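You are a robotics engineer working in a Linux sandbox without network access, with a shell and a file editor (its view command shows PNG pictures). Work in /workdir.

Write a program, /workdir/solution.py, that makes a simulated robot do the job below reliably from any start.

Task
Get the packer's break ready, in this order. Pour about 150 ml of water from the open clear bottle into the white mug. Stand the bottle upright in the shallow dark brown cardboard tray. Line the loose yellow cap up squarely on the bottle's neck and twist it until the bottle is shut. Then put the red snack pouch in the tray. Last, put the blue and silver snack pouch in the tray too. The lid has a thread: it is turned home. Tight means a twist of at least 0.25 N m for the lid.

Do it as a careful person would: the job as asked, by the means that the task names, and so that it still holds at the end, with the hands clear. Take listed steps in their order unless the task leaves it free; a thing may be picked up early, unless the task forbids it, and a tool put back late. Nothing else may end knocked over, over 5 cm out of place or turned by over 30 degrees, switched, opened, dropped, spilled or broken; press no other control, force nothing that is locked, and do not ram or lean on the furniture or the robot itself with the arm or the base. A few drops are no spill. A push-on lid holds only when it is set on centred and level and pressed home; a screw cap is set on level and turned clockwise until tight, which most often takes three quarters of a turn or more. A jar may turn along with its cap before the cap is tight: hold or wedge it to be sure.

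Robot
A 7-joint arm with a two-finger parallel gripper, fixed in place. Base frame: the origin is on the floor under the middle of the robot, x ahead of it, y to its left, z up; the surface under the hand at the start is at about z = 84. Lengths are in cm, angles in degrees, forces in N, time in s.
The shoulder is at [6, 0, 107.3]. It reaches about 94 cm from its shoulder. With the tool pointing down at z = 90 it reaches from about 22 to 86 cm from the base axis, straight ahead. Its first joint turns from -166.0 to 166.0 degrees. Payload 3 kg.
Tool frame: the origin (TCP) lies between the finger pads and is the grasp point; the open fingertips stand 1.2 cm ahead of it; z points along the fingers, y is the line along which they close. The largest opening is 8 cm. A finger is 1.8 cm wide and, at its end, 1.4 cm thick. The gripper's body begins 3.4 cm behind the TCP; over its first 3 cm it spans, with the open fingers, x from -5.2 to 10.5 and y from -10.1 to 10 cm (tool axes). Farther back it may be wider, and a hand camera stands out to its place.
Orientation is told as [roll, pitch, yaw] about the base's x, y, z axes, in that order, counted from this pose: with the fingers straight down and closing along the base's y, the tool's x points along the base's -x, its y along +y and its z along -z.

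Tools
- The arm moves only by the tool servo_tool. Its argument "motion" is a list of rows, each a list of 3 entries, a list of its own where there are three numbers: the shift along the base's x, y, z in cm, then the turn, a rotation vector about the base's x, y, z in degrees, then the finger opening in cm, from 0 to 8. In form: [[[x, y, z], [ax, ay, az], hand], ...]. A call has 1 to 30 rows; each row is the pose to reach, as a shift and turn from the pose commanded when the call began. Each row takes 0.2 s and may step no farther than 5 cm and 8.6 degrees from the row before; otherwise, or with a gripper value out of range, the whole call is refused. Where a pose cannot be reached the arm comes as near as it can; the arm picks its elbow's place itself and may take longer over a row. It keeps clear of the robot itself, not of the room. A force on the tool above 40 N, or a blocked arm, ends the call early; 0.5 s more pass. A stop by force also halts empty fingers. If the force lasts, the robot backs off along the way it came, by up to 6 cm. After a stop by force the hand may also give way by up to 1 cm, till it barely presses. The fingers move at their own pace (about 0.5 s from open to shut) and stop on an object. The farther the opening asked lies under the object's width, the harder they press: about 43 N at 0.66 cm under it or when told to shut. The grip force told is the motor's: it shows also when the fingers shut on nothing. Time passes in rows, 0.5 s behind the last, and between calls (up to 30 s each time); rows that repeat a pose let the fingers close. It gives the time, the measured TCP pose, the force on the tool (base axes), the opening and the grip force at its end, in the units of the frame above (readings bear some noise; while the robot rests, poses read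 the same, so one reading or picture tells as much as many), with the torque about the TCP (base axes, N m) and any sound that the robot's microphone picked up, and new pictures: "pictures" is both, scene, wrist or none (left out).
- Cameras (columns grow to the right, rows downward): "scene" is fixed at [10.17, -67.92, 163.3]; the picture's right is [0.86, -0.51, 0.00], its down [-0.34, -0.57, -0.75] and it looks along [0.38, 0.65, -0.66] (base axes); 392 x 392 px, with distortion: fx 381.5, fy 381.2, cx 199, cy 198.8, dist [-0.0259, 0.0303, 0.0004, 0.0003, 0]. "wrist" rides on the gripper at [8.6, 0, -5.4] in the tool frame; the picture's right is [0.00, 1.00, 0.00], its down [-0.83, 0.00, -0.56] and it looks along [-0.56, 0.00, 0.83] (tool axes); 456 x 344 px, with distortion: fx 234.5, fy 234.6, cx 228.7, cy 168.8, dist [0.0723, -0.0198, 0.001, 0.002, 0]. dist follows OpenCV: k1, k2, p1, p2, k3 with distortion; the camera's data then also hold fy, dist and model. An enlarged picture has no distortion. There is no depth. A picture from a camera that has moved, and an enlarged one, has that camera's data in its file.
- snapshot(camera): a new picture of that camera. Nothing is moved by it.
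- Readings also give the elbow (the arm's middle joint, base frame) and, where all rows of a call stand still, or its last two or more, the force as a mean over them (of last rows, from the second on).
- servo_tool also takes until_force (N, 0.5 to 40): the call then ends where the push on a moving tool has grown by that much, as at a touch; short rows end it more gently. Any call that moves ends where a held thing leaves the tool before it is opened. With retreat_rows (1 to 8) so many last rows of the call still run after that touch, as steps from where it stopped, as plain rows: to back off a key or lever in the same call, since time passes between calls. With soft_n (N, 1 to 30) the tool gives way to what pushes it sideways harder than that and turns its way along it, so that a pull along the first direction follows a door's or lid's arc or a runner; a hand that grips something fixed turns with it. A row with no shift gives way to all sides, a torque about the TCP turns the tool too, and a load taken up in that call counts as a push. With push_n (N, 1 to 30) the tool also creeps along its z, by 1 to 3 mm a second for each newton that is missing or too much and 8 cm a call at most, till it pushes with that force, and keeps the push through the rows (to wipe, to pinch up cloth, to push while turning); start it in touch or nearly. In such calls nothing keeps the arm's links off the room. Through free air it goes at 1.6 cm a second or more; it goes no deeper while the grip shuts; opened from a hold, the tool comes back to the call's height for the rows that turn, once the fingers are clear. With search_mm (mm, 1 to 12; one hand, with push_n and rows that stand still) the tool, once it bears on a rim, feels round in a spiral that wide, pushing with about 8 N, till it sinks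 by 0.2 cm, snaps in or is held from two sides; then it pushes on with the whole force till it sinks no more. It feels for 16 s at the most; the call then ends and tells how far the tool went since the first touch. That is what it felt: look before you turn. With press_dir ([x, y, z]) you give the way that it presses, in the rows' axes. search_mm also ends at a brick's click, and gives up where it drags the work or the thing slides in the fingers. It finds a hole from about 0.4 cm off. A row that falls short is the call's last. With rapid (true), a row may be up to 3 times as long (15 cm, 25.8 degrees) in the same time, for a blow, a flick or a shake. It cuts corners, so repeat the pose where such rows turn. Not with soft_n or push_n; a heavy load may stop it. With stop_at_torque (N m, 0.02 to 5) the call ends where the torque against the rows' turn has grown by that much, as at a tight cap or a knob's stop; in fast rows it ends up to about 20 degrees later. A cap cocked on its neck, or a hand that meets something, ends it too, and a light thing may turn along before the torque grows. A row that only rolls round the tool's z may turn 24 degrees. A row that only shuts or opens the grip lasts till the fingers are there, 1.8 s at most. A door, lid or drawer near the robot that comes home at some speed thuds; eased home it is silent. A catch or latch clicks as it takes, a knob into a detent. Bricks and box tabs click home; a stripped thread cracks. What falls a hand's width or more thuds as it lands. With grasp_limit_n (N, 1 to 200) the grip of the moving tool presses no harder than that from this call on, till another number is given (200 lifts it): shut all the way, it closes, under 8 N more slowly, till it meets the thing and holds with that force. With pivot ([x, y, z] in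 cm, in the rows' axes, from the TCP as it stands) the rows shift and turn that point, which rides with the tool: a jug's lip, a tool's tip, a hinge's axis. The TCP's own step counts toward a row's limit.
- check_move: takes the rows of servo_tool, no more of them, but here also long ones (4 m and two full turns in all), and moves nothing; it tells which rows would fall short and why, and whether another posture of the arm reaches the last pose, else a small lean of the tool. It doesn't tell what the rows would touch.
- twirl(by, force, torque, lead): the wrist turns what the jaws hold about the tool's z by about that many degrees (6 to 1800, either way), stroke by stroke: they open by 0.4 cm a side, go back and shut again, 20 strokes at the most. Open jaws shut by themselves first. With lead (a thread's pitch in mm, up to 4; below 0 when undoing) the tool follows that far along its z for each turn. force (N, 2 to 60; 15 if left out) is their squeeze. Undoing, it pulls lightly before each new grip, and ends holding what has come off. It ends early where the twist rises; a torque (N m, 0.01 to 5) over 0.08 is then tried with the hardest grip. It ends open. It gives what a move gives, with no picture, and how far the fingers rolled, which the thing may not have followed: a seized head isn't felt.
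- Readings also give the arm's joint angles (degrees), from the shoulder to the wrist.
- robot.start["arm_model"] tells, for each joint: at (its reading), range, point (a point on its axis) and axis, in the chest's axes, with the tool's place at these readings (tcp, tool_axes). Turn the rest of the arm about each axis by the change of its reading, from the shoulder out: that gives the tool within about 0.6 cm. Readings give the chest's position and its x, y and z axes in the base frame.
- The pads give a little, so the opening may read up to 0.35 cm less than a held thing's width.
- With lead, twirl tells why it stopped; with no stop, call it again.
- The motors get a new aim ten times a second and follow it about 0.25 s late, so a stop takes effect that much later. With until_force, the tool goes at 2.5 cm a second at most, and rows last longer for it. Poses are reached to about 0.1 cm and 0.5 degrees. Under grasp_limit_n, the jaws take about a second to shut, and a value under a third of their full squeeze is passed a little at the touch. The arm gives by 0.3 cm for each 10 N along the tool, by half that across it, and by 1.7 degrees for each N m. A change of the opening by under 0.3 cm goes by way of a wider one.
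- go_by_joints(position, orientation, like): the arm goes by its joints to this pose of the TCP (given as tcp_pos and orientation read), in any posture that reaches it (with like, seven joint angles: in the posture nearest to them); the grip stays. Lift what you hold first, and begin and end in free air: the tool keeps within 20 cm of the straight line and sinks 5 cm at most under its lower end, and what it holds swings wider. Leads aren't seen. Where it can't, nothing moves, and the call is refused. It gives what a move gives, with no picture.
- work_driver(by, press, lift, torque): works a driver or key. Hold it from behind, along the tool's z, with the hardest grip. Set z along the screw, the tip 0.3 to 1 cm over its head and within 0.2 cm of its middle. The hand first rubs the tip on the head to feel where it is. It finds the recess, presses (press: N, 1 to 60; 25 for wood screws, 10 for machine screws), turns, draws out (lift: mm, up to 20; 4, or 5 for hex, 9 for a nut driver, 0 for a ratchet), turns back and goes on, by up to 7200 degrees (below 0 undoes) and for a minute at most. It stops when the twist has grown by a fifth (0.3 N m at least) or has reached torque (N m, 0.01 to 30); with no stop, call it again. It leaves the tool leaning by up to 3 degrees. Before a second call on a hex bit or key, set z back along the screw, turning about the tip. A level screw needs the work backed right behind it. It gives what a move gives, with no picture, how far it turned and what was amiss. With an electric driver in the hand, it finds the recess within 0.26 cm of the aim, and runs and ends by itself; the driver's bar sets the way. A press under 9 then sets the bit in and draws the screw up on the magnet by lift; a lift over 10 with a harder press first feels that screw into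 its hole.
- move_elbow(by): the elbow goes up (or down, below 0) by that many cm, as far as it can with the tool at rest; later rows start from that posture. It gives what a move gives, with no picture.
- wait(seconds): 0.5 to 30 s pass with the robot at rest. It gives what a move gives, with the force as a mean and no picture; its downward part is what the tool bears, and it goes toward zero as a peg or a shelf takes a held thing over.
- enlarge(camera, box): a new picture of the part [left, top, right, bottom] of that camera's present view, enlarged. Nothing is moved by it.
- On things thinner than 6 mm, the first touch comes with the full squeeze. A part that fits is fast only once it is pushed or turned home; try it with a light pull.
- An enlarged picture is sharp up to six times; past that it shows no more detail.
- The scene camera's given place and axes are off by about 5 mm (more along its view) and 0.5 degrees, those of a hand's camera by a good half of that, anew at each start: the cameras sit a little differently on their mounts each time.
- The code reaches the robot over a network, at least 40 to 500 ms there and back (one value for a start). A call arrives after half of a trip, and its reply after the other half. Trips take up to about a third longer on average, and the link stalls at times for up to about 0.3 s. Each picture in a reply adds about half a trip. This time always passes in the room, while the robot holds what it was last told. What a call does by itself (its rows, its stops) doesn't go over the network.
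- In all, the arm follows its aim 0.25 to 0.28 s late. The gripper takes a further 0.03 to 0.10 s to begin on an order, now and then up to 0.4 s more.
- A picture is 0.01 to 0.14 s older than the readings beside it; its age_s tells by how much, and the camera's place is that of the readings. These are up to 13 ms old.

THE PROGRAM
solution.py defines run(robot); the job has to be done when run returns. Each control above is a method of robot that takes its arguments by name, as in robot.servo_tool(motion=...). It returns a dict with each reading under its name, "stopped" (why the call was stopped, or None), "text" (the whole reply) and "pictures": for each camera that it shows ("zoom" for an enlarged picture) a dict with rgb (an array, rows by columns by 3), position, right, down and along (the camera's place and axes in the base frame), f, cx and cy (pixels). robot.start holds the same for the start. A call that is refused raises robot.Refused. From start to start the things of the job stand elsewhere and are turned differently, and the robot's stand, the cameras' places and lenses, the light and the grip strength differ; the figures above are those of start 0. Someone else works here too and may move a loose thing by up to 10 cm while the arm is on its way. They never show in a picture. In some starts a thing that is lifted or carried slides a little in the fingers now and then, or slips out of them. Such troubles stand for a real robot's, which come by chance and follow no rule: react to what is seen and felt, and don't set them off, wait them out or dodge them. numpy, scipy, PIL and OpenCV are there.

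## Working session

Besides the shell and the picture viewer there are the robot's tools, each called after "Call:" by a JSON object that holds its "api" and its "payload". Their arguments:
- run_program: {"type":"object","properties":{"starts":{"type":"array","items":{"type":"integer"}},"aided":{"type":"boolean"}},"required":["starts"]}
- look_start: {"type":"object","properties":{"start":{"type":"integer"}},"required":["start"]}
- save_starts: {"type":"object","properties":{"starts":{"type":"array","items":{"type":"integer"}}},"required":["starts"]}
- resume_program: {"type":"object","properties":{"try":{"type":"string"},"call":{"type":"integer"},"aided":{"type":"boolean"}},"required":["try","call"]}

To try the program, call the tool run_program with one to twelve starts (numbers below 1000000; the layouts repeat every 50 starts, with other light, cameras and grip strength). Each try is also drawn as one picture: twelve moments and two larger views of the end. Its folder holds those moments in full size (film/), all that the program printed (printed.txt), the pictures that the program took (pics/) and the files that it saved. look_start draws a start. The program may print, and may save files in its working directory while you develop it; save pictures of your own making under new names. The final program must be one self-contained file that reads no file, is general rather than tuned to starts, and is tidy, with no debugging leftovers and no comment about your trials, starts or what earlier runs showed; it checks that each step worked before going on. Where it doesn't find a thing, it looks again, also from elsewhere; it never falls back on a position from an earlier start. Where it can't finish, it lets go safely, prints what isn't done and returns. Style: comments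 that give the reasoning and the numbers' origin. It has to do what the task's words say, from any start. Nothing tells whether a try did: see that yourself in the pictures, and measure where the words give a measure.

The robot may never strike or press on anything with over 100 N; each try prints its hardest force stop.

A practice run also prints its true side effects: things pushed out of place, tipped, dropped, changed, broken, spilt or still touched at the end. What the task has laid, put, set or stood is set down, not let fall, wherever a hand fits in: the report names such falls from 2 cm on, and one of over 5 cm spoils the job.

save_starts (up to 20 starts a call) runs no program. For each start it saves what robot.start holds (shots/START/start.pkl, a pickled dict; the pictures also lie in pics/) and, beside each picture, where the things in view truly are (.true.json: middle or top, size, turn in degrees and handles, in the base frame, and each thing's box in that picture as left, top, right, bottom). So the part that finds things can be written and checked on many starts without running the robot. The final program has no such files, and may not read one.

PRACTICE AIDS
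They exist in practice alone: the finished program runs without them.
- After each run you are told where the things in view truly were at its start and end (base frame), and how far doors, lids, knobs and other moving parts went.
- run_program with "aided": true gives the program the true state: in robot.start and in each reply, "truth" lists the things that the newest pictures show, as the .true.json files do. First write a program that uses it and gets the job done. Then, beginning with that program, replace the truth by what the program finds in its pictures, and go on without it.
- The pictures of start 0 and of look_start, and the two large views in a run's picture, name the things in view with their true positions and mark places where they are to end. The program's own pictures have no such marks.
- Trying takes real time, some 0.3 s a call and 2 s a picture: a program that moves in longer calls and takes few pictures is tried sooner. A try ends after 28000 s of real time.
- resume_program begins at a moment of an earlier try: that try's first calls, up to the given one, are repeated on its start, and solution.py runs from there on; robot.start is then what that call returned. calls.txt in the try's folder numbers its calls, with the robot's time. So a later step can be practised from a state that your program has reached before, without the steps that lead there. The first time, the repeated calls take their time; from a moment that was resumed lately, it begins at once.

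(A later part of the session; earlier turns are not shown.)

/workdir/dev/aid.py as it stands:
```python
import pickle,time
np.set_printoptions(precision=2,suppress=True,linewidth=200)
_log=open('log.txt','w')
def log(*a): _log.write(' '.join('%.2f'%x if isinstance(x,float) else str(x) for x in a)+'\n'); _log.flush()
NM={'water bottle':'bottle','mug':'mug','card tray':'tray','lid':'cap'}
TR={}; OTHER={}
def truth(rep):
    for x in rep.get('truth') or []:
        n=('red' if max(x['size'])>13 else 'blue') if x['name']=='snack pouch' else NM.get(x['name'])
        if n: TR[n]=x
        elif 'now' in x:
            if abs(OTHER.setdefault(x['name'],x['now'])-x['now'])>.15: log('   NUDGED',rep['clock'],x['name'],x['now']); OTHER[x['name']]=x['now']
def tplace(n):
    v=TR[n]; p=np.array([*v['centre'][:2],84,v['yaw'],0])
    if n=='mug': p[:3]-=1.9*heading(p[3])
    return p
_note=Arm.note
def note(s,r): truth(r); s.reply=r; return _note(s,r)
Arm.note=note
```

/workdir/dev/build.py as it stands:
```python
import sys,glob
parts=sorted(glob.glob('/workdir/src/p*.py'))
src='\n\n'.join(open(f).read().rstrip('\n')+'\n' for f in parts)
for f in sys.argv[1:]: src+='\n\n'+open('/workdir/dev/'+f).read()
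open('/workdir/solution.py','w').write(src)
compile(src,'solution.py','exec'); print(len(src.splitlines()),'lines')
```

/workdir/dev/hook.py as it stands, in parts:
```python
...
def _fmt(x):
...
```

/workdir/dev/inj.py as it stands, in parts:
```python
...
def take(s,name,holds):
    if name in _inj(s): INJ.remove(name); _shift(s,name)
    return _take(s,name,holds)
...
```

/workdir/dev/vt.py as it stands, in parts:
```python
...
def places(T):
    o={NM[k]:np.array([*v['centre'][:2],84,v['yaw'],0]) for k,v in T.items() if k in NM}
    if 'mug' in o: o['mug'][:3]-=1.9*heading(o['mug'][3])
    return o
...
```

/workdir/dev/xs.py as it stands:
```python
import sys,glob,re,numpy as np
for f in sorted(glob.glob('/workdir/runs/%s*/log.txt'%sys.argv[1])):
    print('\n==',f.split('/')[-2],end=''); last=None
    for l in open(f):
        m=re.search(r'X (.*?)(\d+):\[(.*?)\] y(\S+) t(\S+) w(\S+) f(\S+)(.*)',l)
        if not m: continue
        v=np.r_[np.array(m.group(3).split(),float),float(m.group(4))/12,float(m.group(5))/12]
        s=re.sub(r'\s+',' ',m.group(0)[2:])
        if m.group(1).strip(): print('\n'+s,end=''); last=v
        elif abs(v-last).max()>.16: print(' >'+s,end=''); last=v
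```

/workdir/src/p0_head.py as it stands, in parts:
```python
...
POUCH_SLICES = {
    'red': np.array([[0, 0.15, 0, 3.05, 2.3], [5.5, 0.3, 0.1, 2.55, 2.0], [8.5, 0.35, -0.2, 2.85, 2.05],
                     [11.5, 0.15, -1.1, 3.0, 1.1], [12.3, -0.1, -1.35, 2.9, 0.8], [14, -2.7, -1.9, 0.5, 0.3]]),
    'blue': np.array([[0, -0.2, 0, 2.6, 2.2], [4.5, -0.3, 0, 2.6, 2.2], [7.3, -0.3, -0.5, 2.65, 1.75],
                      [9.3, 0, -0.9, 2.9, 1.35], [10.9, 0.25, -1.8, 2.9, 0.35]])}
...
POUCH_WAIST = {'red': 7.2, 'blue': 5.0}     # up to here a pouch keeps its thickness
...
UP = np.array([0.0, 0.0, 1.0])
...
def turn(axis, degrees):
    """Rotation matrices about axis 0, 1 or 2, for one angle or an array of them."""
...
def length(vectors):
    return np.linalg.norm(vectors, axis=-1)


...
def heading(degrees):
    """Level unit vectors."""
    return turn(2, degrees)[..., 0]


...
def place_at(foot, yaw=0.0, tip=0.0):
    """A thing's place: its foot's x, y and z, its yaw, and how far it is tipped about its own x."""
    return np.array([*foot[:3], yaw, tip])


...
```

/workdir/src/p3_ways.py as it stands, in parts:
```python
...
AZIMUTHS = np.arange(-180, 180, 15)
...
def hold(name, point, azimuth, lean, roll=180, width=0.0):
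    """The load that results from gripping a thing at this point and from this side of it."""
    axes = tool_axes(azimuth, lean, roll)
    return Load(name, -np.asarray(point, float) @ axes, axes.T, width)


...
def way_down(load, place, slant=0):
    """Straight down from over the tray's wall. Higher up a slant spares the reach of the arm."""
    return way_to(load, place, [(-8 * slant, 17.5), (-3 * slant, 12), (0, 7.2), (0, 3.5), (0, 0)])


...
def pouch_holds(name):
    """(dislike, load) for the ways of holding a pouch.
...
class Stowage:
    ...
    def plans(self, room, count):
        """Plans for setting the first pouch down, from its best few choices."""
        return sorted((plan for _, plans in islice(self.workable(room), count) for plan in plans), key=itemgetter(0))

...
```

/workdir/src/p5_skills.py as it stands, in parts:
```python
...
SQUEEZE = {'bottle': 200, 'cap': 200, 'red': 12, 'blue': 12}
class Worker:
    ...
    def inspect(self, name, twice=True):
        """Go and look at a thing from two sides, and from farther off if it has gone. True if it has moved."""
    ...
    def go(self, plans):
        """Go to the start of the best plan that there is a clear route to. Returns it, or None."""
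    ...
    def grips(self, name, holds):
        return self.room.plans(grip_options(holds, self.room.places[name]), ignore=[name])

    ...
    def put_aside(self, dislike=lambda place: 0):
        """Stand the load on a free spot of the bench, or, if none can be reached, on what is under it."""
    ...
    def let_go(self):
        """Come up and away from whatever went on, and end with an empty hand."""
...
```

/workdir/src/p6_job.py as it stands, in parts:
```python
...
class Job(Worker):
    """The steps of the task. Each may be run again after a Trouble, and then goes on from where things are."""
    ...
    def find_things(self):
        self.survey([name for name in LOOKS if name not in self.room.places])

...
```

Call:
{"api": "run_program", "payload": {"starts": [217,204,127,205], "aided": true}}

```text
start 217: the program ran to its end; ended at 605 s after 534 calls; force stops 1, the hardest at 40 N; side effects: none; picture: runs/029_start217/film.png
truly, at the start (base frame, cm): water bottle middle [33.0, 33.3, 94.6], turned 96.0 degrees; mug middle [62.8, 16.0, 88.7], turned 42.0 degrees; card tray inside top [66.9, 42.5, 84.4], turned -99.0 degrees; snack pouch middle [35.0, 53.0, 91.1], turned 54.0 degrees; card tray middle [66.9, 42.5, 86.7], turned -99.0 degrees; snack pouch middle [49.9, 7.5, 89.5], turned 170.0 degrees
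truly, at the end (base frame, cm): water bottle middle [33.0, 33.3, 94.6], turned 96.0 degrees; mug middle [62.8, 16.0, 88.7], turned 42.0 degrees; card tray inside top [66.9, 42.5, 84.4], turned -99.0 degrees; snack pouch middle [32.8, 49.7, 91.1], turned 61.0 degrees; card tray middle [66.9, 42.5, 86.7], turned -99.0 degrees; snack pouch middle [51.3, 6.3, 89.5], turned 167.0 degrees; lid middle [26.3, 40.4, 84.6], turned -48.0 degrees; ochre carton right flap middle [33.1, 88.8, 110.3], turned to 217.2 degrees (shut 0.0, open 150.0); large carton right flap middle [31.8, 90.7, 113.9], turned to 214.3 degrees (shut 0.0, open 150.0)
truly, parts that move: small carton front flap turns from 0 (shut) to 110 (open) degrees: 104 at the start, 104 to 104 on the way, 104 at the end; small carton left flap turns from 0 (shut) to 110 (open) degrees: 108 at the start, 108 to 108 on the way, 108 at the end; small carton back flap turns from 0 (shut) to 110 (open) degrees: 102 at the start, 102 to 102 on the way, 102 at the end; small carton right flap turns from 0 (shut) to 110 (open) degrees: 98 at the start, 98 to 98 on the way, 98 at the end; ochre carton right flap turns from 0 (shut) to 150 (open) degrees: 217.2 at the start, 217.2 to 217.2 on the way, 217.2 at the end; large carton right flap turns from 0 (shut) to 150 (open) degrees: 214.3 at the start, 214.3 to 214.3 on the way, 214.3 at the end; huge carton right flap turns from 0 (shut) to 150 (open) degrees: 241 at the start, 241 to 241 on the way, 241 at the end; wide carton right flap turns from 0 (shut) to 150 (open) degrees: 226.2 at the start, 226.2 to 226.2 on the way, 226.2 at the end

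start 204: the program ran to its end; ended at 530 s after 386 calls; force stops 0; side effects: none; picture: runs/029_start204/film.png
truly, at the start (base frame, cm): water bottle middle [25.6, 40.7, 94.6], turned -105.0 degrees; mug middle [44.2, 33.8, 88.7], turned 52.0 degrees; card tray inside top [56.9, 53.6, 84.4], turned 37.0 degrees; snack pouch middle [37.1, 65.9, 91.1], turned 104.0 degrees; card tray middle [56.9, 53.6, 86.7], turned 37.0 degrees; snack pouch middle [54.6, 29.7, 89.5], turned 15.0 degrees; lid middle [22.6, 50.9, 84.6], turned -45.0 degrees
truly, at the end (base frame, cm): water bottle middle [25.6, 40.7, 94.6], turned -105.0 degrees; mug middle [42.9, 40.0, 88.7], turned 54.0 degrees; card tray inside top [56.9, 53.6, 84.4], turned 37.0 degrees; snack pouch middle [36.3, 64.2, 91.1], turned 128.0 degrees; card tray middle [56.9, 53.6, 86.7], turned 37.0 degrees; snack pouch middle [54.5, 29.6, 89.5], turned 15.0 degrees; lid middle [22.8, 50.8, 84.6], turned -42.0 degrees; ochre carton right flap middle [29.6, 99.3, 110.3], turned to 217.2 degrees (shut 0.0, open 150.0); wide carton right flap middle [31.7, 99.1, 104.0], turned to 226.2 degrees (shut 0.0, open 150.0); huge carton right flap middle [31.5, 97.5, 97.5], turned to 241.0 degrees (shut 0.0, open 150.0); large carton right flap middle [28.3, 101.3, 113.9], turned to 214.3 degrees (shut 0.0, open 150.0); tall carton right flap middle [26.5, 102.9, 117.8], turned to 213.3 degrees (shut 0.0, open 150.0)
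truly, parts that move: small carton front flap turns from 0 (shut) to 110 (open) degrees: 104 at the start, 104 to 104 on the way, 104 at the end; small carton left flap turns from 0 (shut) to 110 (open) degrees: 108 at the start, 108 to 108 on the way, 108 at the end; small carton back flap turns from 0 (shut) to 110 (open) degrees: 102 at the start, 102 to 102 on the way, 102 at the end; small carton right flap turns from 0 (shut) to 110 (open) degrees: 98 at the start, 98 to 98 on the way, 98 at the end; huge carton right flap turns from 0 (shut) to 150 (open) degrees: 241 at the start, 241 to 241 on the way, 241 at the end; wide carton right flap turns from 0 (shut) to 150 (open) degrees: 226.2 at the start, 226.2 to 226.2 on the way, 226.2 at the end; ochre carton right flap turns from 0 (shut) to 150 (open) degrees: 217.2 at the start, 217.2 to 217.2 on the way, 217.2 at the end; large carton right flap turns from 0 (shut) to 150 (open) degrees: 214.3 at the start, 214.3 to 214.3 on the way, 214.3 at the end

start 127: the program ran to its end; ended at 499 s after 347 calls; force stops 0; side effects: none; picture: runs/029_start127/film.png
truly, at the start (base frame, cm): water bottle middle [34.9, 25.6, 94.6], turned -47.0 degrees; mug middle [44.3, 14.9, 88.7], turned -177.0 degrees; card tray inside top [78.8, 41.0, 84.4], turned 6.0 degrees; snack pouch middle [46.6, 64.7, 91.1], turned -54.0 degrees; card tray middle [78.8, 41.0, 86.7], turned 6.0 degrees; snack pouch middle [67.1, -3.1, 89.5], turned 17.0 degrees; lid middle [26.1, 40.3, 84.6], turned -45.0 degrees
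truly, at the end (base frame, cm): water bottle middle [34.9, 25.6, 94.6], turned -47.0 degrees; mug middle [44.3, 14.9, 88.7], turned -177.0 degrees; card tray inside top [78.8, 41.0, 84.4], turned 6.0 degrees; snack pouch middle [52.8, 67.1, 86.4], turned 27.0 degrees; card tray middle [78.8, 41.0, 86.7], turned 6.0 degrees; snack pouch middle [71.3, -13.2, 86.5], turned 32.0 degrees; ochre carton right flap middle [33.1, 88.8, 110.3], turned to 217.2 degrees (shut 0.0, open 150.0); wide carton right flap middle [35.2, 88.5, 104.0], turned to 226.2 degrees (shut 0.0, open 150.0); large carton right flap middle [31.8, 90.7, 113.9], turned to 214.3 degrees (shut 0.0, open 150.0); huge carton right flap middle [35.0, 86.9, 97.5], turned to 241.0 degrees (shut 0.0, open 150.0); tall carton right flap middle [30.0, 92.3, 117.8], turned to 213.3 degrees (shut 0.0, open 150.0); lid middle [24.7, 41.8, 84.6], turned -36.0 degrees
truly, parts that move: small carton front flap turns from 0 (shut) to 110 (open) degrees: 104 at the start, 104 to 104 on the way, 104 at the end; small carton left flap turns from 0 (shut) to 110 (open) degrees: 108 at the start, 108 to 108 on the way, 108 at the end; small carton right flap turns from 0 (shut) to 110 (open) degrees: 98 at the start, 98 to 98 on the way, 98 at the end; small carton back flap turns from 0 (shut) to 110 (open) degrees: 102 at the start, 102 to 102 on the way, 102 at the end; huge carton right flap turns from 0 (shut) to 150 (open) degrees: 241 at the start, 241 to 241 on the way, 241 at the end; wide carton right flap turns from 0 (shut) to 150 (open) degrees: 226.2 at the start, 226.2 to 226.2 on the way, 226.2 at the end; ochre carton right flap turns from 0 (shut) to 150 (open) degrees: 217.2 at the start, 217.2 to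 217.2 on the way, 217.2 at the end; large carton right flap turns from 0 (shut) to 150 (open) degrees: 214.3 at the start, 214.3 to 214.3 on the way, 214.3 at the end

start 205: the program ran to its end; ended at 414 s after 350 calls; force stops 0; side effects: none; picture: runs/029_start205/film.png
truly, at the start (base frame, cm): water bottle middle [28.0, 32.5, 94.6], turned 127.0 degrees; mug middle [56.3, 28.9, 88.7], turned 65.0 degrees; card tray inside top [48.8, 46.9, 84.4], turned -134.0 degrees; snack pouch middle [58.5, 65.1, 91.1], turned 75.0 degrees; card tray middle [48.8, 46.9, 86.7], turned -134.0 degrees; snack pouch middle [36.6, 28.4, 89.5], turned 1.0 degrees; lid middle [22.6, 43.8, 84.6], turned -45.0 degrees
truly, at the end (base frame, cm): water bottle middle [28.0, 32.5, 94.6], turned 127.0 degrees; mug middle [56.3, 28.9, 88.7], turned 65.0 degrees; card tray inside top [48.8, 46.9, 84.4], turned -134.0 degrees; snack pouch middle [47.7, 70.6, 86.4], turned -97.0 degrees; card tray middle [48.8, 46.9, 86.7], turned -134.0 degrees; snack pouch middle [36.0, 29.1, 89.5], turned 10.0 degrees; ochre carton right flap middle [29.5, 92.3, 110.3], turned to 217.2 degrees (shut 0.0, open 150.0); large carton right flap middle [28.2, 94.2, 113.9], turned to 214.3 degrees (shut 0.0, open 150.0); tall carton right flap middle [26.5, 95.8, 117.8], turned to 213.3 degrees (shut 0.0, open 150.0)
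truly, parts that move: small carton front flap turns from 0 (shut) to 110 (open) degrees: 104 at the start, 104 to 104 on the way, 104 at the end; small carton right flap turns from 0 (shut) to 110 (open) degrees: 98 at the start, 98 to 98 on the way, 98 at the end; small carton left flap turns from 0 (shut) to 110 (open) degrees: 108 at the start, 108 to 108 on the way, 108 at the end; small carton back flap turns from 0 (shut) to 110 (open) degrees: 102 at the start, 102 to 102 on the way, 102 at the end; ochre carton right flap turns from 0 (shut) to 150 (open) degrees: 217.2 at the start, 217.2 to 217.2 on the way, 217.2 at the end; large carton right flap turns from 0 (shut) to 150 (open) degrees: 214.3 at the start, 214.3 to 214.3 on the way, 214.3 at the end; tall carton right flap turns from 0 (shut) to 150 (open) degrees: 213.3 at the start, 213.3 to 213.3 on the way, 213.3 at the end; ctrl key slides from 0 (shut) to 3 (open) mm: -0 at the start, -0 to -0 on the way, -0 at the end
```

```bash
cd /workdir; python3 dev/xs.py 029; grep -h "X.*none\|Error" runs/029*/log.txt
```

```text
== 029_start127
blue thin 12 blue:180/72 118:[0.8 0.1 1.4] y0 t0 w4.88 f11 > 122:[0.8 0.1 1.3] y-2 t1 w4.88 f11 > 159:[0.9 0.2 1.2] y-2 t4 w4.82 f10 > 170:[ 3.1 -6.1 -8.6] y15 t78 w4.79 f0
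TROUBLE the blue is not in the fingers 172:[ 1.7 -10.8 -10.4] y15 t90 w0.00 f18 [66.49 -3.35 96.89]
red thin 12 red:0/72 208:[0.6 0. 1.3] y-179 t1 w4.64 f11 > 229:[0.5 0.1 1.5] y-179 t0 w4.64 f11 > 239:[0.6 0.1 1.3] y-179 t1 w4.64 f10 > 262:[0.4 0. 1.2] y175 t1 w4.52 f11
red thin 40 red:0/72 301:[0.8 0.1 1.6] y-179 t1 w4.66 f23 > 302:[0.7 0.1 1.6] y179 t1 w4.66 f23 > 304:[0.7 0.1 1.6] y-179 t1 w4.66 f23 > 305:[1. 0. 1.2] y175 t1 w4.53 f20
cap 200 cap:180/34 396:[ 0.2 -0. -1. ] y90 t0 w3.10 f23 > 436:[ 0.1 -0.1 -0.9] y101 t2 w3.04 f23
TROUBLE the red is not in the fingers 496:[ 6.8 -0.9 -18.2] y-1 t91 w0.00 f17 [ 46.41 64.68 104.63]
== 029_start204
red thin 12 red:180/72 125:[ 0. -0.1 1.6] y0 t0 w4.65 f12 > 144:[-1.1 -0.2 -6.6] y10 t12 w4.17 f0
TROUBLE the red is not in the fingers 146:[-1.6 2.2 -6.7] y25 t0 w0.01 f0 [37.65 65.97 97.79]
red thin 40 red:165/72 191:[ 0.2 -0.1 1.6] y14 t1 w4.66 f25
cap 200 cap:180/34 287:[ 0.3 0. -1. ] y-15 t0 w3.09 f25 > 297:[ 0.3 0. -1.1] y-11 t1 w3.08 f25 > 315:[ 0.4 0. -0.9] y-11 t1 w3.08 f25 > 323:[ 0.2 0. -1. ] y-11 t1 w3.08 f25 > 335:[ 0.4 0. -1. ] y-11 t1 w3.08 f25 > 337:[ 0.2 0. -1. ] y-11 t1 w3.08 f25
blue seam 40 blue:-90/82 381:[ 0.1 -0.1 -0.5] y-89 t0 w5.35 f25
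red seam 40 red:90/72 473:[-0.3 -0.3 -1.7] y88 t2 w5.36 f25
== 029_start205
TROUBLE the hand met something short of the blue 95:[ 0.4 -0.3 -0.7] y-135 t0 w7.99 f0 [36.71 27.88 90.16]
blue thin 40 blue:-45/72 138:[ 0.2 -0.2 1.2] y-135 t0 w5.01 f42 > 144:[ 0.3 -0.1 1.2] y-136 t3 w4.93 f41
cap 200 cap:180/34 223:[ 0.1 -0. -1. ] y44 t0 w3.07 f43 > 238:[ 0.2 0. -1.3] y47 t2 w3.07 f43
blue seam 40 blue:-90/82 295:[-0. -0. -0.6] y-89 t0 w5.32 f43
red seam 40 red:90/55 375:[-0.4 -0.1 -1. ] y93 t3 w4.98 f40
TROUBLE the red is not in the fingers 410:[-12.3 2.1 -11.9] y-81 t91 w0.03 f29 [59.07 65.38 98.28]
== 029_start217
blue thin 12 blue:-30/72 96:[ 0.1 -0.1 1.4] y-149 t1 w4.93 f11 > 115:[ 0.1 -0. 1.2] y-149 t1 w4.93 f11
red thin 12 red:150/72 183:[ 0.2 -0.1 1.5] y30 t0 w4.68 f10 > 187:[ 0. -0.2 1.5] y26 t2 w4.63 f11 > 220:[-1.6 -1.2 -6.9] y46 t11 w4.51 f0
TROUBLE the red is not in the fingers 222:[-1.9 -0.1 -3.8] y19 t21 w2.57 f10 [34.73 53.1 95.51]
blue thin 40 blue:-30/72 251:[ 0.3 -0.1 1.3] y-148 t1 w4.87 f40 > 266:[ 0.3 -0. 1.2] y-151 t2 w4.83 f37 > 277:[0.5 0. 0.9] y-152 t3 w4.72 f34 > 285:[0.6 0. 0.8] y-150 t2 w4.72 f32 > 289:[ 1. -0. 0.7] y-151 t3 w4.59 f37
red thin 40 red:150/72 329:[ 0.2 -0.1 1.5] y29 t1 w4.64 f39 > 338:[ 0.3 -0.2 1.5] y27 t2 w4.61 f38 > 350:[ 0.3 -0.2 1.4] y25 t5 w4.58 f36
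cap 200 cap:180/34 403:[ 0.3 0. -0.8] y-45 t0 w3.05 f39 > 408:[ 0.3 0.1 -0.8] y-47 t2 w3.07 f38 > 415:[ 0.3 -0.1 -0.8] y-47 t2 w3.07 f39 > 416:[ 0.3 0.1 -0.9] y-47 t2 w3.07 f39
blue seam 40 blue:90/55 480:[-0.7 0. -0.8] y84 t5 w5.21 f35
red seam 40 red:90/55 555:[-0.3 -0.2 -1. ] y95 t3 w4.98 f36 > 577:[-0.4 -0.2 -1.1] y97 t4 w4.92 f34X blue thin none
X blue thin none
X red thin none
X red thin none
```

```bash
cd /workdir/dev; cat > e_slip4.py <<'E'
def inhand(job):
    n=CUR[0]; a=job.arm; c=(np.array(TR[n]['centre'])-a.tcp); az=np.degrees(np.arctan2(a.axes[1,1],a.axes[0,1]))+90; c=c@turn(2,az)
    yaw=(TR[n]['yaw']-az+180)%360-180
    return '%.0f:%s y%d t%d w%.2f f%.0f'%(a.reply['clock'],c.round(1),yaw,TR[n]['tilt'],a.width,a.squeeze)
CUR=[0]
def _run(robot):
    job=Job(robot); job.find_things(); room=job.room; arm=job.arm; home={n:room.places[n].copy() for n in POUCH_SLICES}; job.still_there=lambda n:True
    for kind,name in product(KINDS,('blue','red')):
        CUR[0]=name; SQUEEZE[name]=200
        if TR[name]['centre'][2]<80: continue
        if kind=='top': holds=[h for h in pouch_holds(name) if -(h[1].foot@h[1].axes)[2]>POUCH_WAIST[name]+.1]
        elif kind=='thin': holds=[(abs(k)/5,hold(name,np.array(dict(red=[.3,0,6.8],blue=[-.3,0,5.5])[name])-.5*heading(s+k),s+k,74,width=4.4)) for s in(0,180) for k in(0,15,-15,30,-30)]
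        else: holds=[(l/20,hold(name,np.array(dict(red=[.35,-.2,8.2],blue=[-.3,-.3,6.2])[name]),s,l,width=5.3)) for s,l in((-90,40),(-90,55),(-90,72),(90,82))]
        back=lambda p:length(p[:3]-home[name][:3])+abs((p[3]-home[name][3]+180)%360-180)/30
        try:
            job.inspect(name)
            if TR[name]['tilt']>20: job.take(name,pouch_holds(name)); job.free_spots.append(home[name][:3]); job.put_aside(back); job.inspect(name); log('X restood')
            room.places[name]=tplace(name)
            if not job.grips(name,holds): log('X',name,kind,'none'); continue
            job.take(name,holds); log('X',name,kind,_fmt(job.load),inhand(job))
            for k in range(6):
                spot=(room.places['tray'] if k%2==0 else home[name])[:3]
                job.go(room.plans([(0,way_down(job.load,place_at(spot+5*UP,yaw))[1:],None) for yaw in AZIMUTHS],load=job.load)); log('X   ',inhand(job))
            job.put_aside(back)
        except (Trouble,robot.Refused) as e:
            log('X TROUBLE',str(e)[:40],inhand(job),job.arm.tcp); job.load=None
            with suppress(Trouble): job.let_go()
            room.places[name]=tplace(name)
KINDS=('seam','thin','top','seam','top')
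E
cd ..; python3 dev/build.py aid.py hook.py e_slip4.py; sed -i 's/>.16/>.21/' dev/xs.py
```

```text
1792 lines
```

Call:
{"api": "run_program", "payload": {"starts": [217,204,127,205,202], "aided": true}}

```text
start 217: the program ran to its end; ended at 620 s after 325 calls; force stops 0; side effects: none; picture: runs/030_start217/film.png
truly, at the start (base frame, cm): water bottle middle [33.0, 33.3, 94.6], turned 96.0 degrees; mug middle [62.8, 16.0, 88.7], turned 42.0 degrees; card tray inside top [66.9, 42.5, 84.4], turned -99.0 degrees; snack pouch middle [35.0, 53.0, 91.1], turned 54.0 degrees; card tray middle [66.9, 42.5, 86.7], turned -99.0 degrees; snack pouch middle [49.9, 7.5, 89.5], turned 170.0 degrees
truly, at the end (base frame, cm): water bottle middle [33.0, 33.3, 94.6], turned 96.0 degrees; mug middle [62.8, 16.0, 88.7], turned 42.0 degrees; card tray inside top [66.9, 42.5, 84.4], turned -99.0 degrees; snack pouch middle [36.0, 43.3, 86.4], turned 17.0 degrees; card tray middle [66.9, 42.5, 86.7], turned -99.0 degrees; snack pouch middle [49.7, 7.2, 89.5], turned 179.0 degrees; lid middle [26.1, 40.3, 84.6], turned -45.0 degrees; small carton left flap middle [76.9, 21.4, 99.0], turned to 108.0 degrees (shut 0.0, open 110.0)
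truly, parts that move: small carton front flap turns from 0 (shut) to 110 (open) degrees: 104 at the start, 104 to 104 on the way, 104 at the end; small carton left flap turns from 0 (shut) to 110 (open) degrees: 108 at the start, 108 to 108 on the way, 108 at the end; small carton back flap turns from 0 (shut) to 110 (open) degrees: 102 at the start, 102 to 102 on the way, 102 at the end; small carton right flap turns from 0 (shut) to 110 (open) degrees: 98 at the start, 98 to 98 on the way, 98 at the end; ctrl key slides from 0 (shut) to 3 (open) mm: -0 at the start, -0 to -0 on the way, -0 at the end; shift key slides from 0 (shut) to 3 (open) mm: -0 at the start, -0 to -0 on the way, -0 at the end; alt key slides from 0 (shut) to 3 (open) mm: -0 at the start, -0 to -0 on the way, -0 at the end; z key slides from 0 (shut) to 3 (open) mm: -0 at the start, -0 to -0 on the way, -0 at the end

start 204: the program ran to its end; ended at 734 s after 367 calls; force stops 0; side effects: snack was dropped, not set down; snack pouch was let fall 10 cm into its place; picture: runs/030_start204/film.png
truly, at the start (base frame, cm): water bottle middle [25.6, 40.7, 94.6], turned -105.0 degrees; mug middle [44.2, 33.8, 88.7], turned 52.0 degrees; card tray inside top [56.9, 53.6, 84.4], turned 37.0 degrees; snack pouch middle [37.1, 65.9, 91.1], turned 104.0 degrees; card tray middle [56.9, 53.6, 86.7], turned 37.0 degrees; snack pouch middle [54.6, 29.7, 89.5], turned 15.0 degrees; lid middle [22.6, 50.9, 84.6], turned -45.0 degrees
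truly, at the end (base frame, cm): water bottle middle [25.6, 40.7, 94.6], turned -105.0 degrees; mug middle [44.2, 33.8, 88.7], turned 52.0 degrees; card tray inside top [57.2, 53.5, 84.4], turned 38.0 degrees; snack pouch middle [41.3, 52.1, 86.4], turned -13.0 degrees; card tray middle [57.2, 53.5, 86.7], turned 38.0 degrees; snack pouch middle [54.8, 29.7, 89.5], turned 29.0 degrees; ochre carton right flap middle [29.6, 99.3, 110.3], turned to 217.2 degrees (shut 0.0, open 150.0); wide carton right flap middle [31.7, 99.1, 104.0], turned to 226.2 degrees (shut 0.0, open 150.0); lid middle [22.6, 50.9, 84.6], turned -45.0 degrees; huge carton right flap middle [31.5, 97.5, 97.5], turned to 241.0 degrees (shut 0.0, open 150.0); large carton right flap middle [28.3, 101.3, 113.9], turned to 214.3 degrees (shut 0.0, open 150.0); tall carton right flap middle [26.5, 102.9, 117.8], turned to 213.3 degrees (shut 0.0, open 150.0)
truly, parts that move: small carton front flap turns from 0 (shut) to 110 (open) degrees: 104 at the start, 104 to 104 on the way, 104 at the end; small carton left flap turns from 0 (shut) to 110 (open) degrees: 108 at the start, 108 to 108 on the way, 108 at the end; small carton back flap turns from 0 (shut) to 110 (open) degrees: 102 at the start, 102 to 102 on the way, 102 at the end; small carton right flap turns from 0 (shut) to 110 (open) degrees: 98 at the start, 98 to 98 on the way, 98 at the end; ochre carton right flap turns from 0 (shut) to 150 (open) degrees: 217.2 at the start, 217.2 to 217.2 on the way, 217.2 at the end; wide carton right flap turns from 0 (shut) to 150 (open) degrees: 226.2 at the start, 226.2 to 226.2 on the way, 226.2 at the end; huge carton right flap turns from 0 (shut) to 150 (open) degrees: 241 at the start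, 241 to 241 on the way, 241 at the end; large carton right flap turns from 0 (shut) to 150 (open) degrees: 214.3 at the start, 214.3 to 214.3 on the way, 214.3 at the end

start 127: the program ran to its end; ended at 799 s after 372 calls; force stops 0; side effects: none; picture: runs/030_start127/film.png
truly, at the start (base frame, cm): water bottle middle [34.9, 25.6, 94.6], turned -47.0 degrees; mug middle [44.3, 14.9, 88.7], turned -177.0 degrees; card tray inside top [78.8, 41.0, 84.4], turned 6.0 degrees; snack pouch middle [46.6, 64.7, 91.1], turned -54.0 degrees; card tray middle [78.8, 41.0, 86.7], turned 6.0 degrees; snack pouch middle [67.1, -3.1, 89.5], turned 17.0 degrees; lid middle [26.1, 40.3, 84.6], turned -45.0 degrees
truly, at the end (base frame, cm): water bottle middle [34.9, 25.6, 94.6], turned -47.0 degrees; mug middle [44.3, 14.9, 88.7], turned -177.0 degrees; card tray inside top [78.8, 41.0, 84.4], turned 6.0 degrees; snack pouch middle [46.1, 53.7, 86.4], turned -53.0 degrees; card tray middle [78.8, 41.0, 86.7], turned 6.0 degrees; snack pouch middle [71.4, 7.9, 85.9], turned 39.0 degrees; small carton left flap middle [79.7, 24.2, 99.0], turned to 108.0 degrees (shut 0.0, open 110.0); small carton back flap middle [90.5, 20.7, 99.5], turned to 102.0 degrees (shut 0.0, open 110.0); small carton front flap middle [79.6, 12.8, 99.5], turned to 104.0 degrees (shut 0.0, open 110.0); small carton middle [85.1, 16.8, 90.2], turned -54.0 degrees; ctrl key middle [100.4, 43.6, 85.7], slid to -0.0 (shut 0.0, open 0.3); small carton right flap middle [90.2, 9.7, 99.1], turned to 98.0 degrees (shut 0.0, open 110.0); alt key middle [102.4, 41.6, 85.7], slid to -0.0 (shut 0.0, open 0.3); shift key middle [102.3, 44.4, 85.7], slid to -0.0 (shut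 0.0, open 0.3); caps key middle [103.3, 46.1, 85.7], slid to -0.0 (shut 0.0, open 0.3); z key middle [104.4, 42.2, 85.7], slid to -0.0 (shut 0.0, open 0.3)
truly, parts that move: small carton front flap turns from 0 (shut) to 110 (open) degrees: 104 at the start, 104 to 104 on the way, 104 at the end; small carton left flap turns from 0 (shut) to 110 (open) degrees: 108 at the start, 108 to 108 on the way, 108 at the end; small carton right flap turns from 0 (shut) to 110 (open) degrees: 98 at the start, 98 to 98 on the way, 98 at the end; small carton back flap turns from 0 (shut) to 110 (open) degrees: 102 at the start, 102 to 102 on the way, 102 at the end; ctrl key slides from 0 (shut) to 3 (open) mm: -0 at the start, -0 to -0 on the way, -0 at the end; alt key slides from 0 (shut) to 3 (open) mm: -0 at the start, -0 to -0 on the way, -0 at the end; shift key slides from 0 (shut) to 3 (open) mm: -0 at the start, -0 to -0 on the way, -0 at the end; caps key slides from 0 (shut) to 3 (open) mm: -0 at the start, -0 to -0 on the way, -0 at the end

start 205: the program ran to its end; ended at 607 s after 338 calls; force stops 0; side effects: snack was dropped, not set down; snack was dropped, not set down; snack pouch was let fall 20 cm into its place; snack pouch was let fall 9 cm into its place; picture: runs/030_start205/film.png
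truly, at the start (base frame, cm): water bottle middle [28.0, 32.5, 94.6], turned 127.0 degrees; mug middle [56.3, 28.9, 88.7], turned 65.0 degrees; card tray inside top [48.8, 46.9, 84.4], turned -134.0 degrees; snack pouch middle [58.5, 65.1, 91.1], turned 75.0 degrees; card tray middle [48.8, 46.9, 86.7], turned -134.0 degrees; snack pouch middle [36.6, 28.4, 89.5], turned 1.0 degrees; lid middle [22.6, 43.8, 84.6], turned -45.0 degrees
truly, at the end (base frame, cm): water bottle middle [28.0, 32.5, 94.6], turned 127.0 degrees; mug middle [56.3, 28.9, 88.7], turned 65.0 degrees; card tray inside top [47.7, 45.9, 84.4], turned -131.0 degrees; snack pouch middle [58.0, 58.1, 86.4], turned -101.0 degrees; card tray middle [47.7, 45.9, 86.7], turned -131.0 degrees; snack pouch middle [44.8, 24.0, 86.5], turned 82.0 degrees; small carton left flap middle [73.4, 24.9, 99.0], turned to 108.0 degrees (shut 0.0, open 110.0); small carton back flap middle [84.6, 23.2, 99.5], turned to 102.0 degrees (shut 0.0, open 110.0); small carton front flap middle [75.1, 13.6, 99.5], turned to 104.0 degrees (shut 0.0, open 110.0); small carton middle [79.9, 18.4, 90.2], turned -45.0 degrees; small carton right flap middle [86.1, 12.3, 99.1], turned to 98.0 degrees (shut 0.0, open 110.0); ctrl key middle [96.9, 47.1, 85.7], slid to -0.0 (shut 0.0, open 0.3)
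truly, parts that move: small carton front flap turns from 0 (shut) to 110 (open) degrees: 104 at the start, 104 to 104 on the way, 104 at the end; small carton right flap turns from 0 (shut) to 110 (open) degrees: 98 at the start, 98 to 98 on the way, 98 at the end; small carton left flap turns from 0 (shut) to 110 (open) degrees: 108 at the start, 108 to 108 on the way, 108 at the end; small carton back flap turns from 0 (shut) to 110 (open) degrees: 102 at the start, 102 to 102 on the way, 102 at the end; ochre carton right flap turns from 0 (shut) to 150 (open) degrees: 217.2 at the start, 217.2 to 217.2 on the way, 217.2 at the end; large carton right flap turns from 0 (shut) to 150 (open) degrees: 214.3 at the start, 214.3 to 214.3 on the way, 214.3 at the end; tall carton right flap turns from 0 (shut) to 150 (open) degrees: 213.3 at the start, 213.3 to 213.3 on the way, 213.3 at the end; ctrl key slides from 0 (shut) to 3 (open) mm: -0 at the start, -0 to -0 on the way, -0 at the end

start 202: the program ran to its end; ended at 738 s after 375 calls; force stops 0; side effects: none; picture: runs/030_start202/film.png
truly, at the start (base frame, cm): water bottle middle [50.1, 25.3, 94.6], turned 155.0 degrees; mug middle [44.2, 12.3, 88.7], turned 177.0 degrees; card tray inside top [67.5, 49.6, 84.4], turned 150.0 degrees; snack pouch middle [52.7, 61.1, 91.1], turned 101.0 degrees; card tray middle [67.5, 49.6, 86.7], turned 150.0 degrees; snack pouch middle [61.6, -6.4, 89.5], turned -70.0 degrees; small carton front flap middle [75.1, 13.6, 99.5], turned to 104.0 degrees (shut 0.0, open 110.0); small carton left flap middle [73.4, 24.9, 99.0], turned to 108.0 degrees (shut 0.0, open 110.0)
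truly, at the end (base frame, cm): water bottle middle [50.1, 25.3, 94.6], turned 155.0 degrees; mug middle [44.2, 12.3, 88.7], turned 177.0 degrees; card tray inside top [67.6, 49.5, 84.4], turned 150.0 degrees; snack pouch middle [51.4, 59.2, 91.1], turned 60.0 degrees; card tray middle [67.6, 49.5, 86.7], turned 150.0 degrees; snack pouch middle [61.5, -6.0, 89.5], turned -60.0 degrees; wide carton right flap middle [31.7, 92.1, 104.0], turned to 226.2 degrees (shut 0.0, open 150.0); huge carton right flap middle [31.5, 90.4, 97.5], turned to 241.0 degrees (shut 0.0, open 150.0); lid middle [22.6, 43.8, 84.6], turned -45.0 degrees
truly, parts that move: small carton front flap turns from 0 (shut) to 110 (open) degrees: 104 at the start, 104 to 104 on the way, 104 at the end; small carton left flap turns from 0 (shut) to 110 (open) degrees: 108 at the start, 108 to 108 on the way, 108 at the end; small carton right flap turns from 0 (shut) to 110 (open) degrees: 98 at the start, 98 to 98 on the way, 98 at the end; small carton back flap turns from 0 (shut) to 110 (open) degrees: 102 at the start, 102 to 102 on the way, 102 at the end; ctrl key slides from 0 (shut) to 3 (open) mm: -0 at the start, -0 to -0 on the way, -0 at the end; shift key slides from 0 (shut) to 3 (open) mm: -0 at the start, -0 to -0 on the way, -0 at the end; alt key slides from 0 (shut) to 3 (open) mm: -0 at the start, -0 to -0 on the way, -0 at the end; z key slides from 0 (shut) to 3 (open) mm: -0 at the start, -0 to -0 on the way, -0 at the end
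```

```bash
cd /workdir; python3 dev/xs.py 030; echo; grep -ho "X.*none\|.*Error.*\|X restood" runs/030*/log.txt | sort | uniq -c
```

```text
== 030_start127
blue seam blue:90/40 117:[-0.2 0.1 -0.7] y91 t1 w5.40 f23
TROUBLE the blue is not in the fingers 146:[-16.6 11.2 -21.3] y-133 t103 w0.00 f17 [ 67.37 -3.56 107.22]
red seam red:-90/82 178:[ 0.3 0.2 -1. ] y-88 t2 w5.07 f23 > 200:[ 0.7 0.3 -0.9] y-80 t2 w4.96 f19 > 204:[ 0.6 0.2 -0.9] y-75 t2 w4.91 f22
blue thin blue:0/74 323:[ 0.4 -0.2 -0.1] y-178 t1 w4.52 f23 > 347:[ 0.4 -0.3 -0.4] y-178 t7 w4.42 f20 > 356:[ 0.3 -0.3 -1.1] y-177 t8 w4.22 f20
TROUBLE the blue is not in the fingers 365:[ -4.6 10.7 -20.7] y84 t103 w0.00 f18 [ 67.11 -2.89 106.62]
red thin red:0/74 405:[ 0.7 -0. 0.1] y-179 t0 w4.29 f23 > 416:[0.8 0. 0. ] y177 t1 w4.27 f22 > 428:[ 0.7 -0.1 -0.7] y170 t4 w4.02 f21 > 451:[ 0.4 -0.1 -1.2] y171 t4 w3.83 f23 > 462:[ 0.5 -0. -2. ] y179 t8 w3.52 f19 > 473:[ 0.5 -0.1 -1.9] y-179 t8 w3.54 f20
TROUBLE no clear way to the blue 522:[ 10.6 -7.9 -12.2] y-36 t103 w7.99 f0 [61.05 -0.32 98.07]
TROUBLE the red is not in the fingers 562:[ 0.1 -2.1 -15.4] y100 t0 w0.00 f18 [ 45.34 63.15 106.52]
TROUBLE no clear way to the blue 602:[ 10.6 -7.9 -12.1] y-36 t103 w7.94 f0 [61.06 -0.33 98.04]
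red seam red:-90/82 649:[ 0.4 0.2 -1.1] y-88 t2 w5.10 f22
TROUBLE no clear way to the blue 733:[ 10.6 -7.9 -12.3] y-36 t103 w8.00 f0 [61.04 -0.26 98.16]
red top red:90/20 773:[-0.9 -0.1 -4.3] y90 t1 w5.99 f23
TROUBLE the red is not in the fingers 796:[ 21.5 -27.7 -26.1] y96 t91 w0.00 f17 [ 78.64 40.52 112.47]
== 030_start202
blue seam blue:90/40 107:[-0.2 0.1 -0.7] y90 t0 w5.41 f22 > 126:[-0.4 0.1 -0.8] y93 t11 w5.33 f19
red seam red:90/40 193:[-0.5 -0.2 -0.9] y91 t2 w5.07 f22 > 208:[-0.4 -0.2 -1.1] y98 t2 w4.92 f19
blue thin blue:0/74 260:[ 0.2 -0.1 0.1] y-179 t0 w4.58 f21 > 270:[ 0.1 -0.2 -0.1] y177 t4 w4.51 f20 > 293:[ 0. -0.3 -0.2] y176 t8 w4.45 f18
red thin red:165/74 356:[ 0.2 -0.1 0.5] y14 t0 w4.40 f21 > 364:[ 0.2 -0.3 0.2] y16 t3 w4.35 f20 > 380:[ 0.2 -0.2 0.1] y19 t4 w4.32 f19
blue top blue:90/0 437:[-0.8 0. -2.4] y89 t1 w5.96 f22
TROUBLE the red is not in the fingers 496:[ 0.2 2.5 -15. ] y-83 t0 w0.03 f17 [ 53.52 60.7 106.06]
blue seam blue:90/40 532:[-0.4 0. -1.2] y86 t6 w5.38 f21 > 551:[-0.7 -0. -1.2] y81 t5 w5.20 f18
TROUBLE the hand met something short of the red 619:[ 0.3 0.3 -2.5] y-90 t0 w7.98 f0 [51.97 59.3 93.55]
blue top blue:90/0 656:[-0.7 0.1 -2.5] y90 t0 w5.95 f23
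red top red:90/0 711:[-1. -0.1 -3.9] y90 t1 w5.94 f22
== 030_start204
blue seam blue:-90/82 111:[ 0.4 -0.1 -0.7] y-90 t0 w5.34 f25 > 115:[ 0.3 -0. -0.8] y-88 t4 w5.31 f24 > 137:[ 0.3 -0.1 -0.8] y-85 t5 w5.28 f24
red seam red:90/40 194:[-0.3 -0.1 -1. ] y94 t3 w5.03 f26
red thin red:180/74 280:[ 0. -0. 0.3] y0 t0 w4.36 f25 > 298:[ 0.1 0.2 -0.2] y-9 t5 w4.12 f24 > 301:[ 0.1 0.2 -0.8] y-12 t4 w3.97 f20
blue top blue:-90/38 348:[ 0.6 -0.1 -2.7] y-90 t0 w5.99 f25 > 372:[ 0.7 -0.2 -2.8] y-93 t2 w5.93 f24
red top red:-90/0 418:[ 0.9 0.2 -4.2] y-90 t1 w5.94 f26 > 435:[ 0.9 0.5 -4.4] y-91 t6 w5.81 f21
blue seam blue:-90/82 484:[ 0.3 -0.1 -0.7] y-89 t1 w5.38 f25 > 488:[ 0.3 -0.1 -0.8] y-88 t4 w5.32 f25
TROUBLE the red is not in the fingers 564:[-11.2 -3.8 -17.8] y100 t93 w0.00 f18 [ 37.58 65.64 104.07]
blue top blue:90/0 599:[-0.8 0.1 -2.5] y90 t0 w5.97 f25
TROUBLE the red is not in the fingers 731:[ -7.3 12. -20.8] y-174 t91 w0.02 f18 [ 38.18 65.78 107.17]
== 030_start205
blue seam blue:-90/82 102:[ 0.3 -0. -0.6] y-90 t0 w5.31 f43 > 112:[ 0.3 -0.1 -0.7] y-87 t6 w5.30 f42 > 140:[ 0.1 -0.1 -0.7] y-83 t7 w5.25 f40
red seam red:90/55 188:[-0.3 -0.1 -1.1] y91 t4 w5.07 f43 > 200:[-0.3 -0.2 -1. ] y97 t3 w4.98 f38
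TROUBLE the hand met something short of the blue 247:[ 7.5 -0.1 -15. ] y-29 t0 w7.95 f0 [ 33.61 20.74 104.46]
red thin red:180/74 294:[ 0.2 -0. 0.3] y0 t0 w4.34 f44
blue top blue:-90/55 356:[ 0.6 -0.1 -2.5] y-90 t0 w5.93 f42
red top red:-90/40 416:[ 1. 0.3 -3.9] y-89 t3 w5.80 f42 > 420:[ 1.2 0.5 -3.9] y-89 t6 w5.75 f39
TROUBLE the red is not in the fingers 440:[ 6.7 3.2 -24.6] y25 t91 w0.00 f32 [ 59.45 65.4 110.98]
blue seam blue:-90/82 467:[ 0.2 -0.1 -0.8] y-88 t2 w5.34 f43
TROUBLE no clear way to the red 541:[ 13. -2.4 -11.6] y169 t91 w7.99 f0 [55.62 45.07 98.04]
TROUBLE the blue is not in the fingers 575:[ -7.2 -5. -17.5] y-41 t90 w0.00 f33 [ 36.61 27.14 104. ]
TROUBLE no clear way to the red 601:[ 14.2 -3.1 -11.6] y138 t91 w7.99 f0 [62.5 44.24 97.97]
== 030_start217
blue seam blue:90/40 98:[-0.2 0. -0.7] y90 t1 w5.34 f39 > 115:[-0.6 0.1 -0.8] y85 t3 w5.26 f35
red seam red:90/40 166:[-0.3 -0.2 -1.1] y90 t2 w5.05 f39 > 170:[-0.2 -0.2 -1.1] y93 t3 w5.04 f38 > 176:[-0.1 -0.3 -1. ] y96 t2 w4.98 f36
blue thin blue:-30/74 231:[ 0.3 -0.1 0. ] y-149 t1 w4.62 f39 > 246:[ 0.2 -0.1 -0.3] y-152 t2 w4.51 f35 > 252:[ 0.2 -0.1 -0.6] y-155 t3 w4.36 f38 > 257:[ 0.3 -0.1 -0.8] y-158 t3 w4.28 f34 > 263:[ 0.2 -0.2 -1.1] y-161 t4 w4.16 f38
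blue top blue:-90/0 331:[ 0.6 -0.1 -2.4] y-89 t1 w5.94 f40
TROUBLE the red is not in the fingers 402:[ -3.6 9.1 -20.7] y-140 t91 w0.00 f29 [ 36.22 53.05 107.08]
blue seam blue:90/40 430:[-0.3 0.1 -0.7] y90 t1 w5.36 f39 > 459:[-0.3 0.1 -0.7] y89 t5 w5.31 f38
TROUBLE no clear way to the red 498:[ 11.2 -2.6 -11.5] y-147 t91 w8.02 f0 [46.13 37.91 97.9 ]
blue top blue:90/20 536:[-0.6 0. -2.4] y88 t0 w5.91 f39 > 557:[-0.7 0.2 -2.5] y89 t3 w5.93 f37
TROUBLE no clear way to the red 614:[ 11.2 -2.4 -11.6] y-147 t91 w7.99 f0 [46.16 38.05 98.02]
      1 X blue thin none
      1 X red thin none
      2 X restood
```

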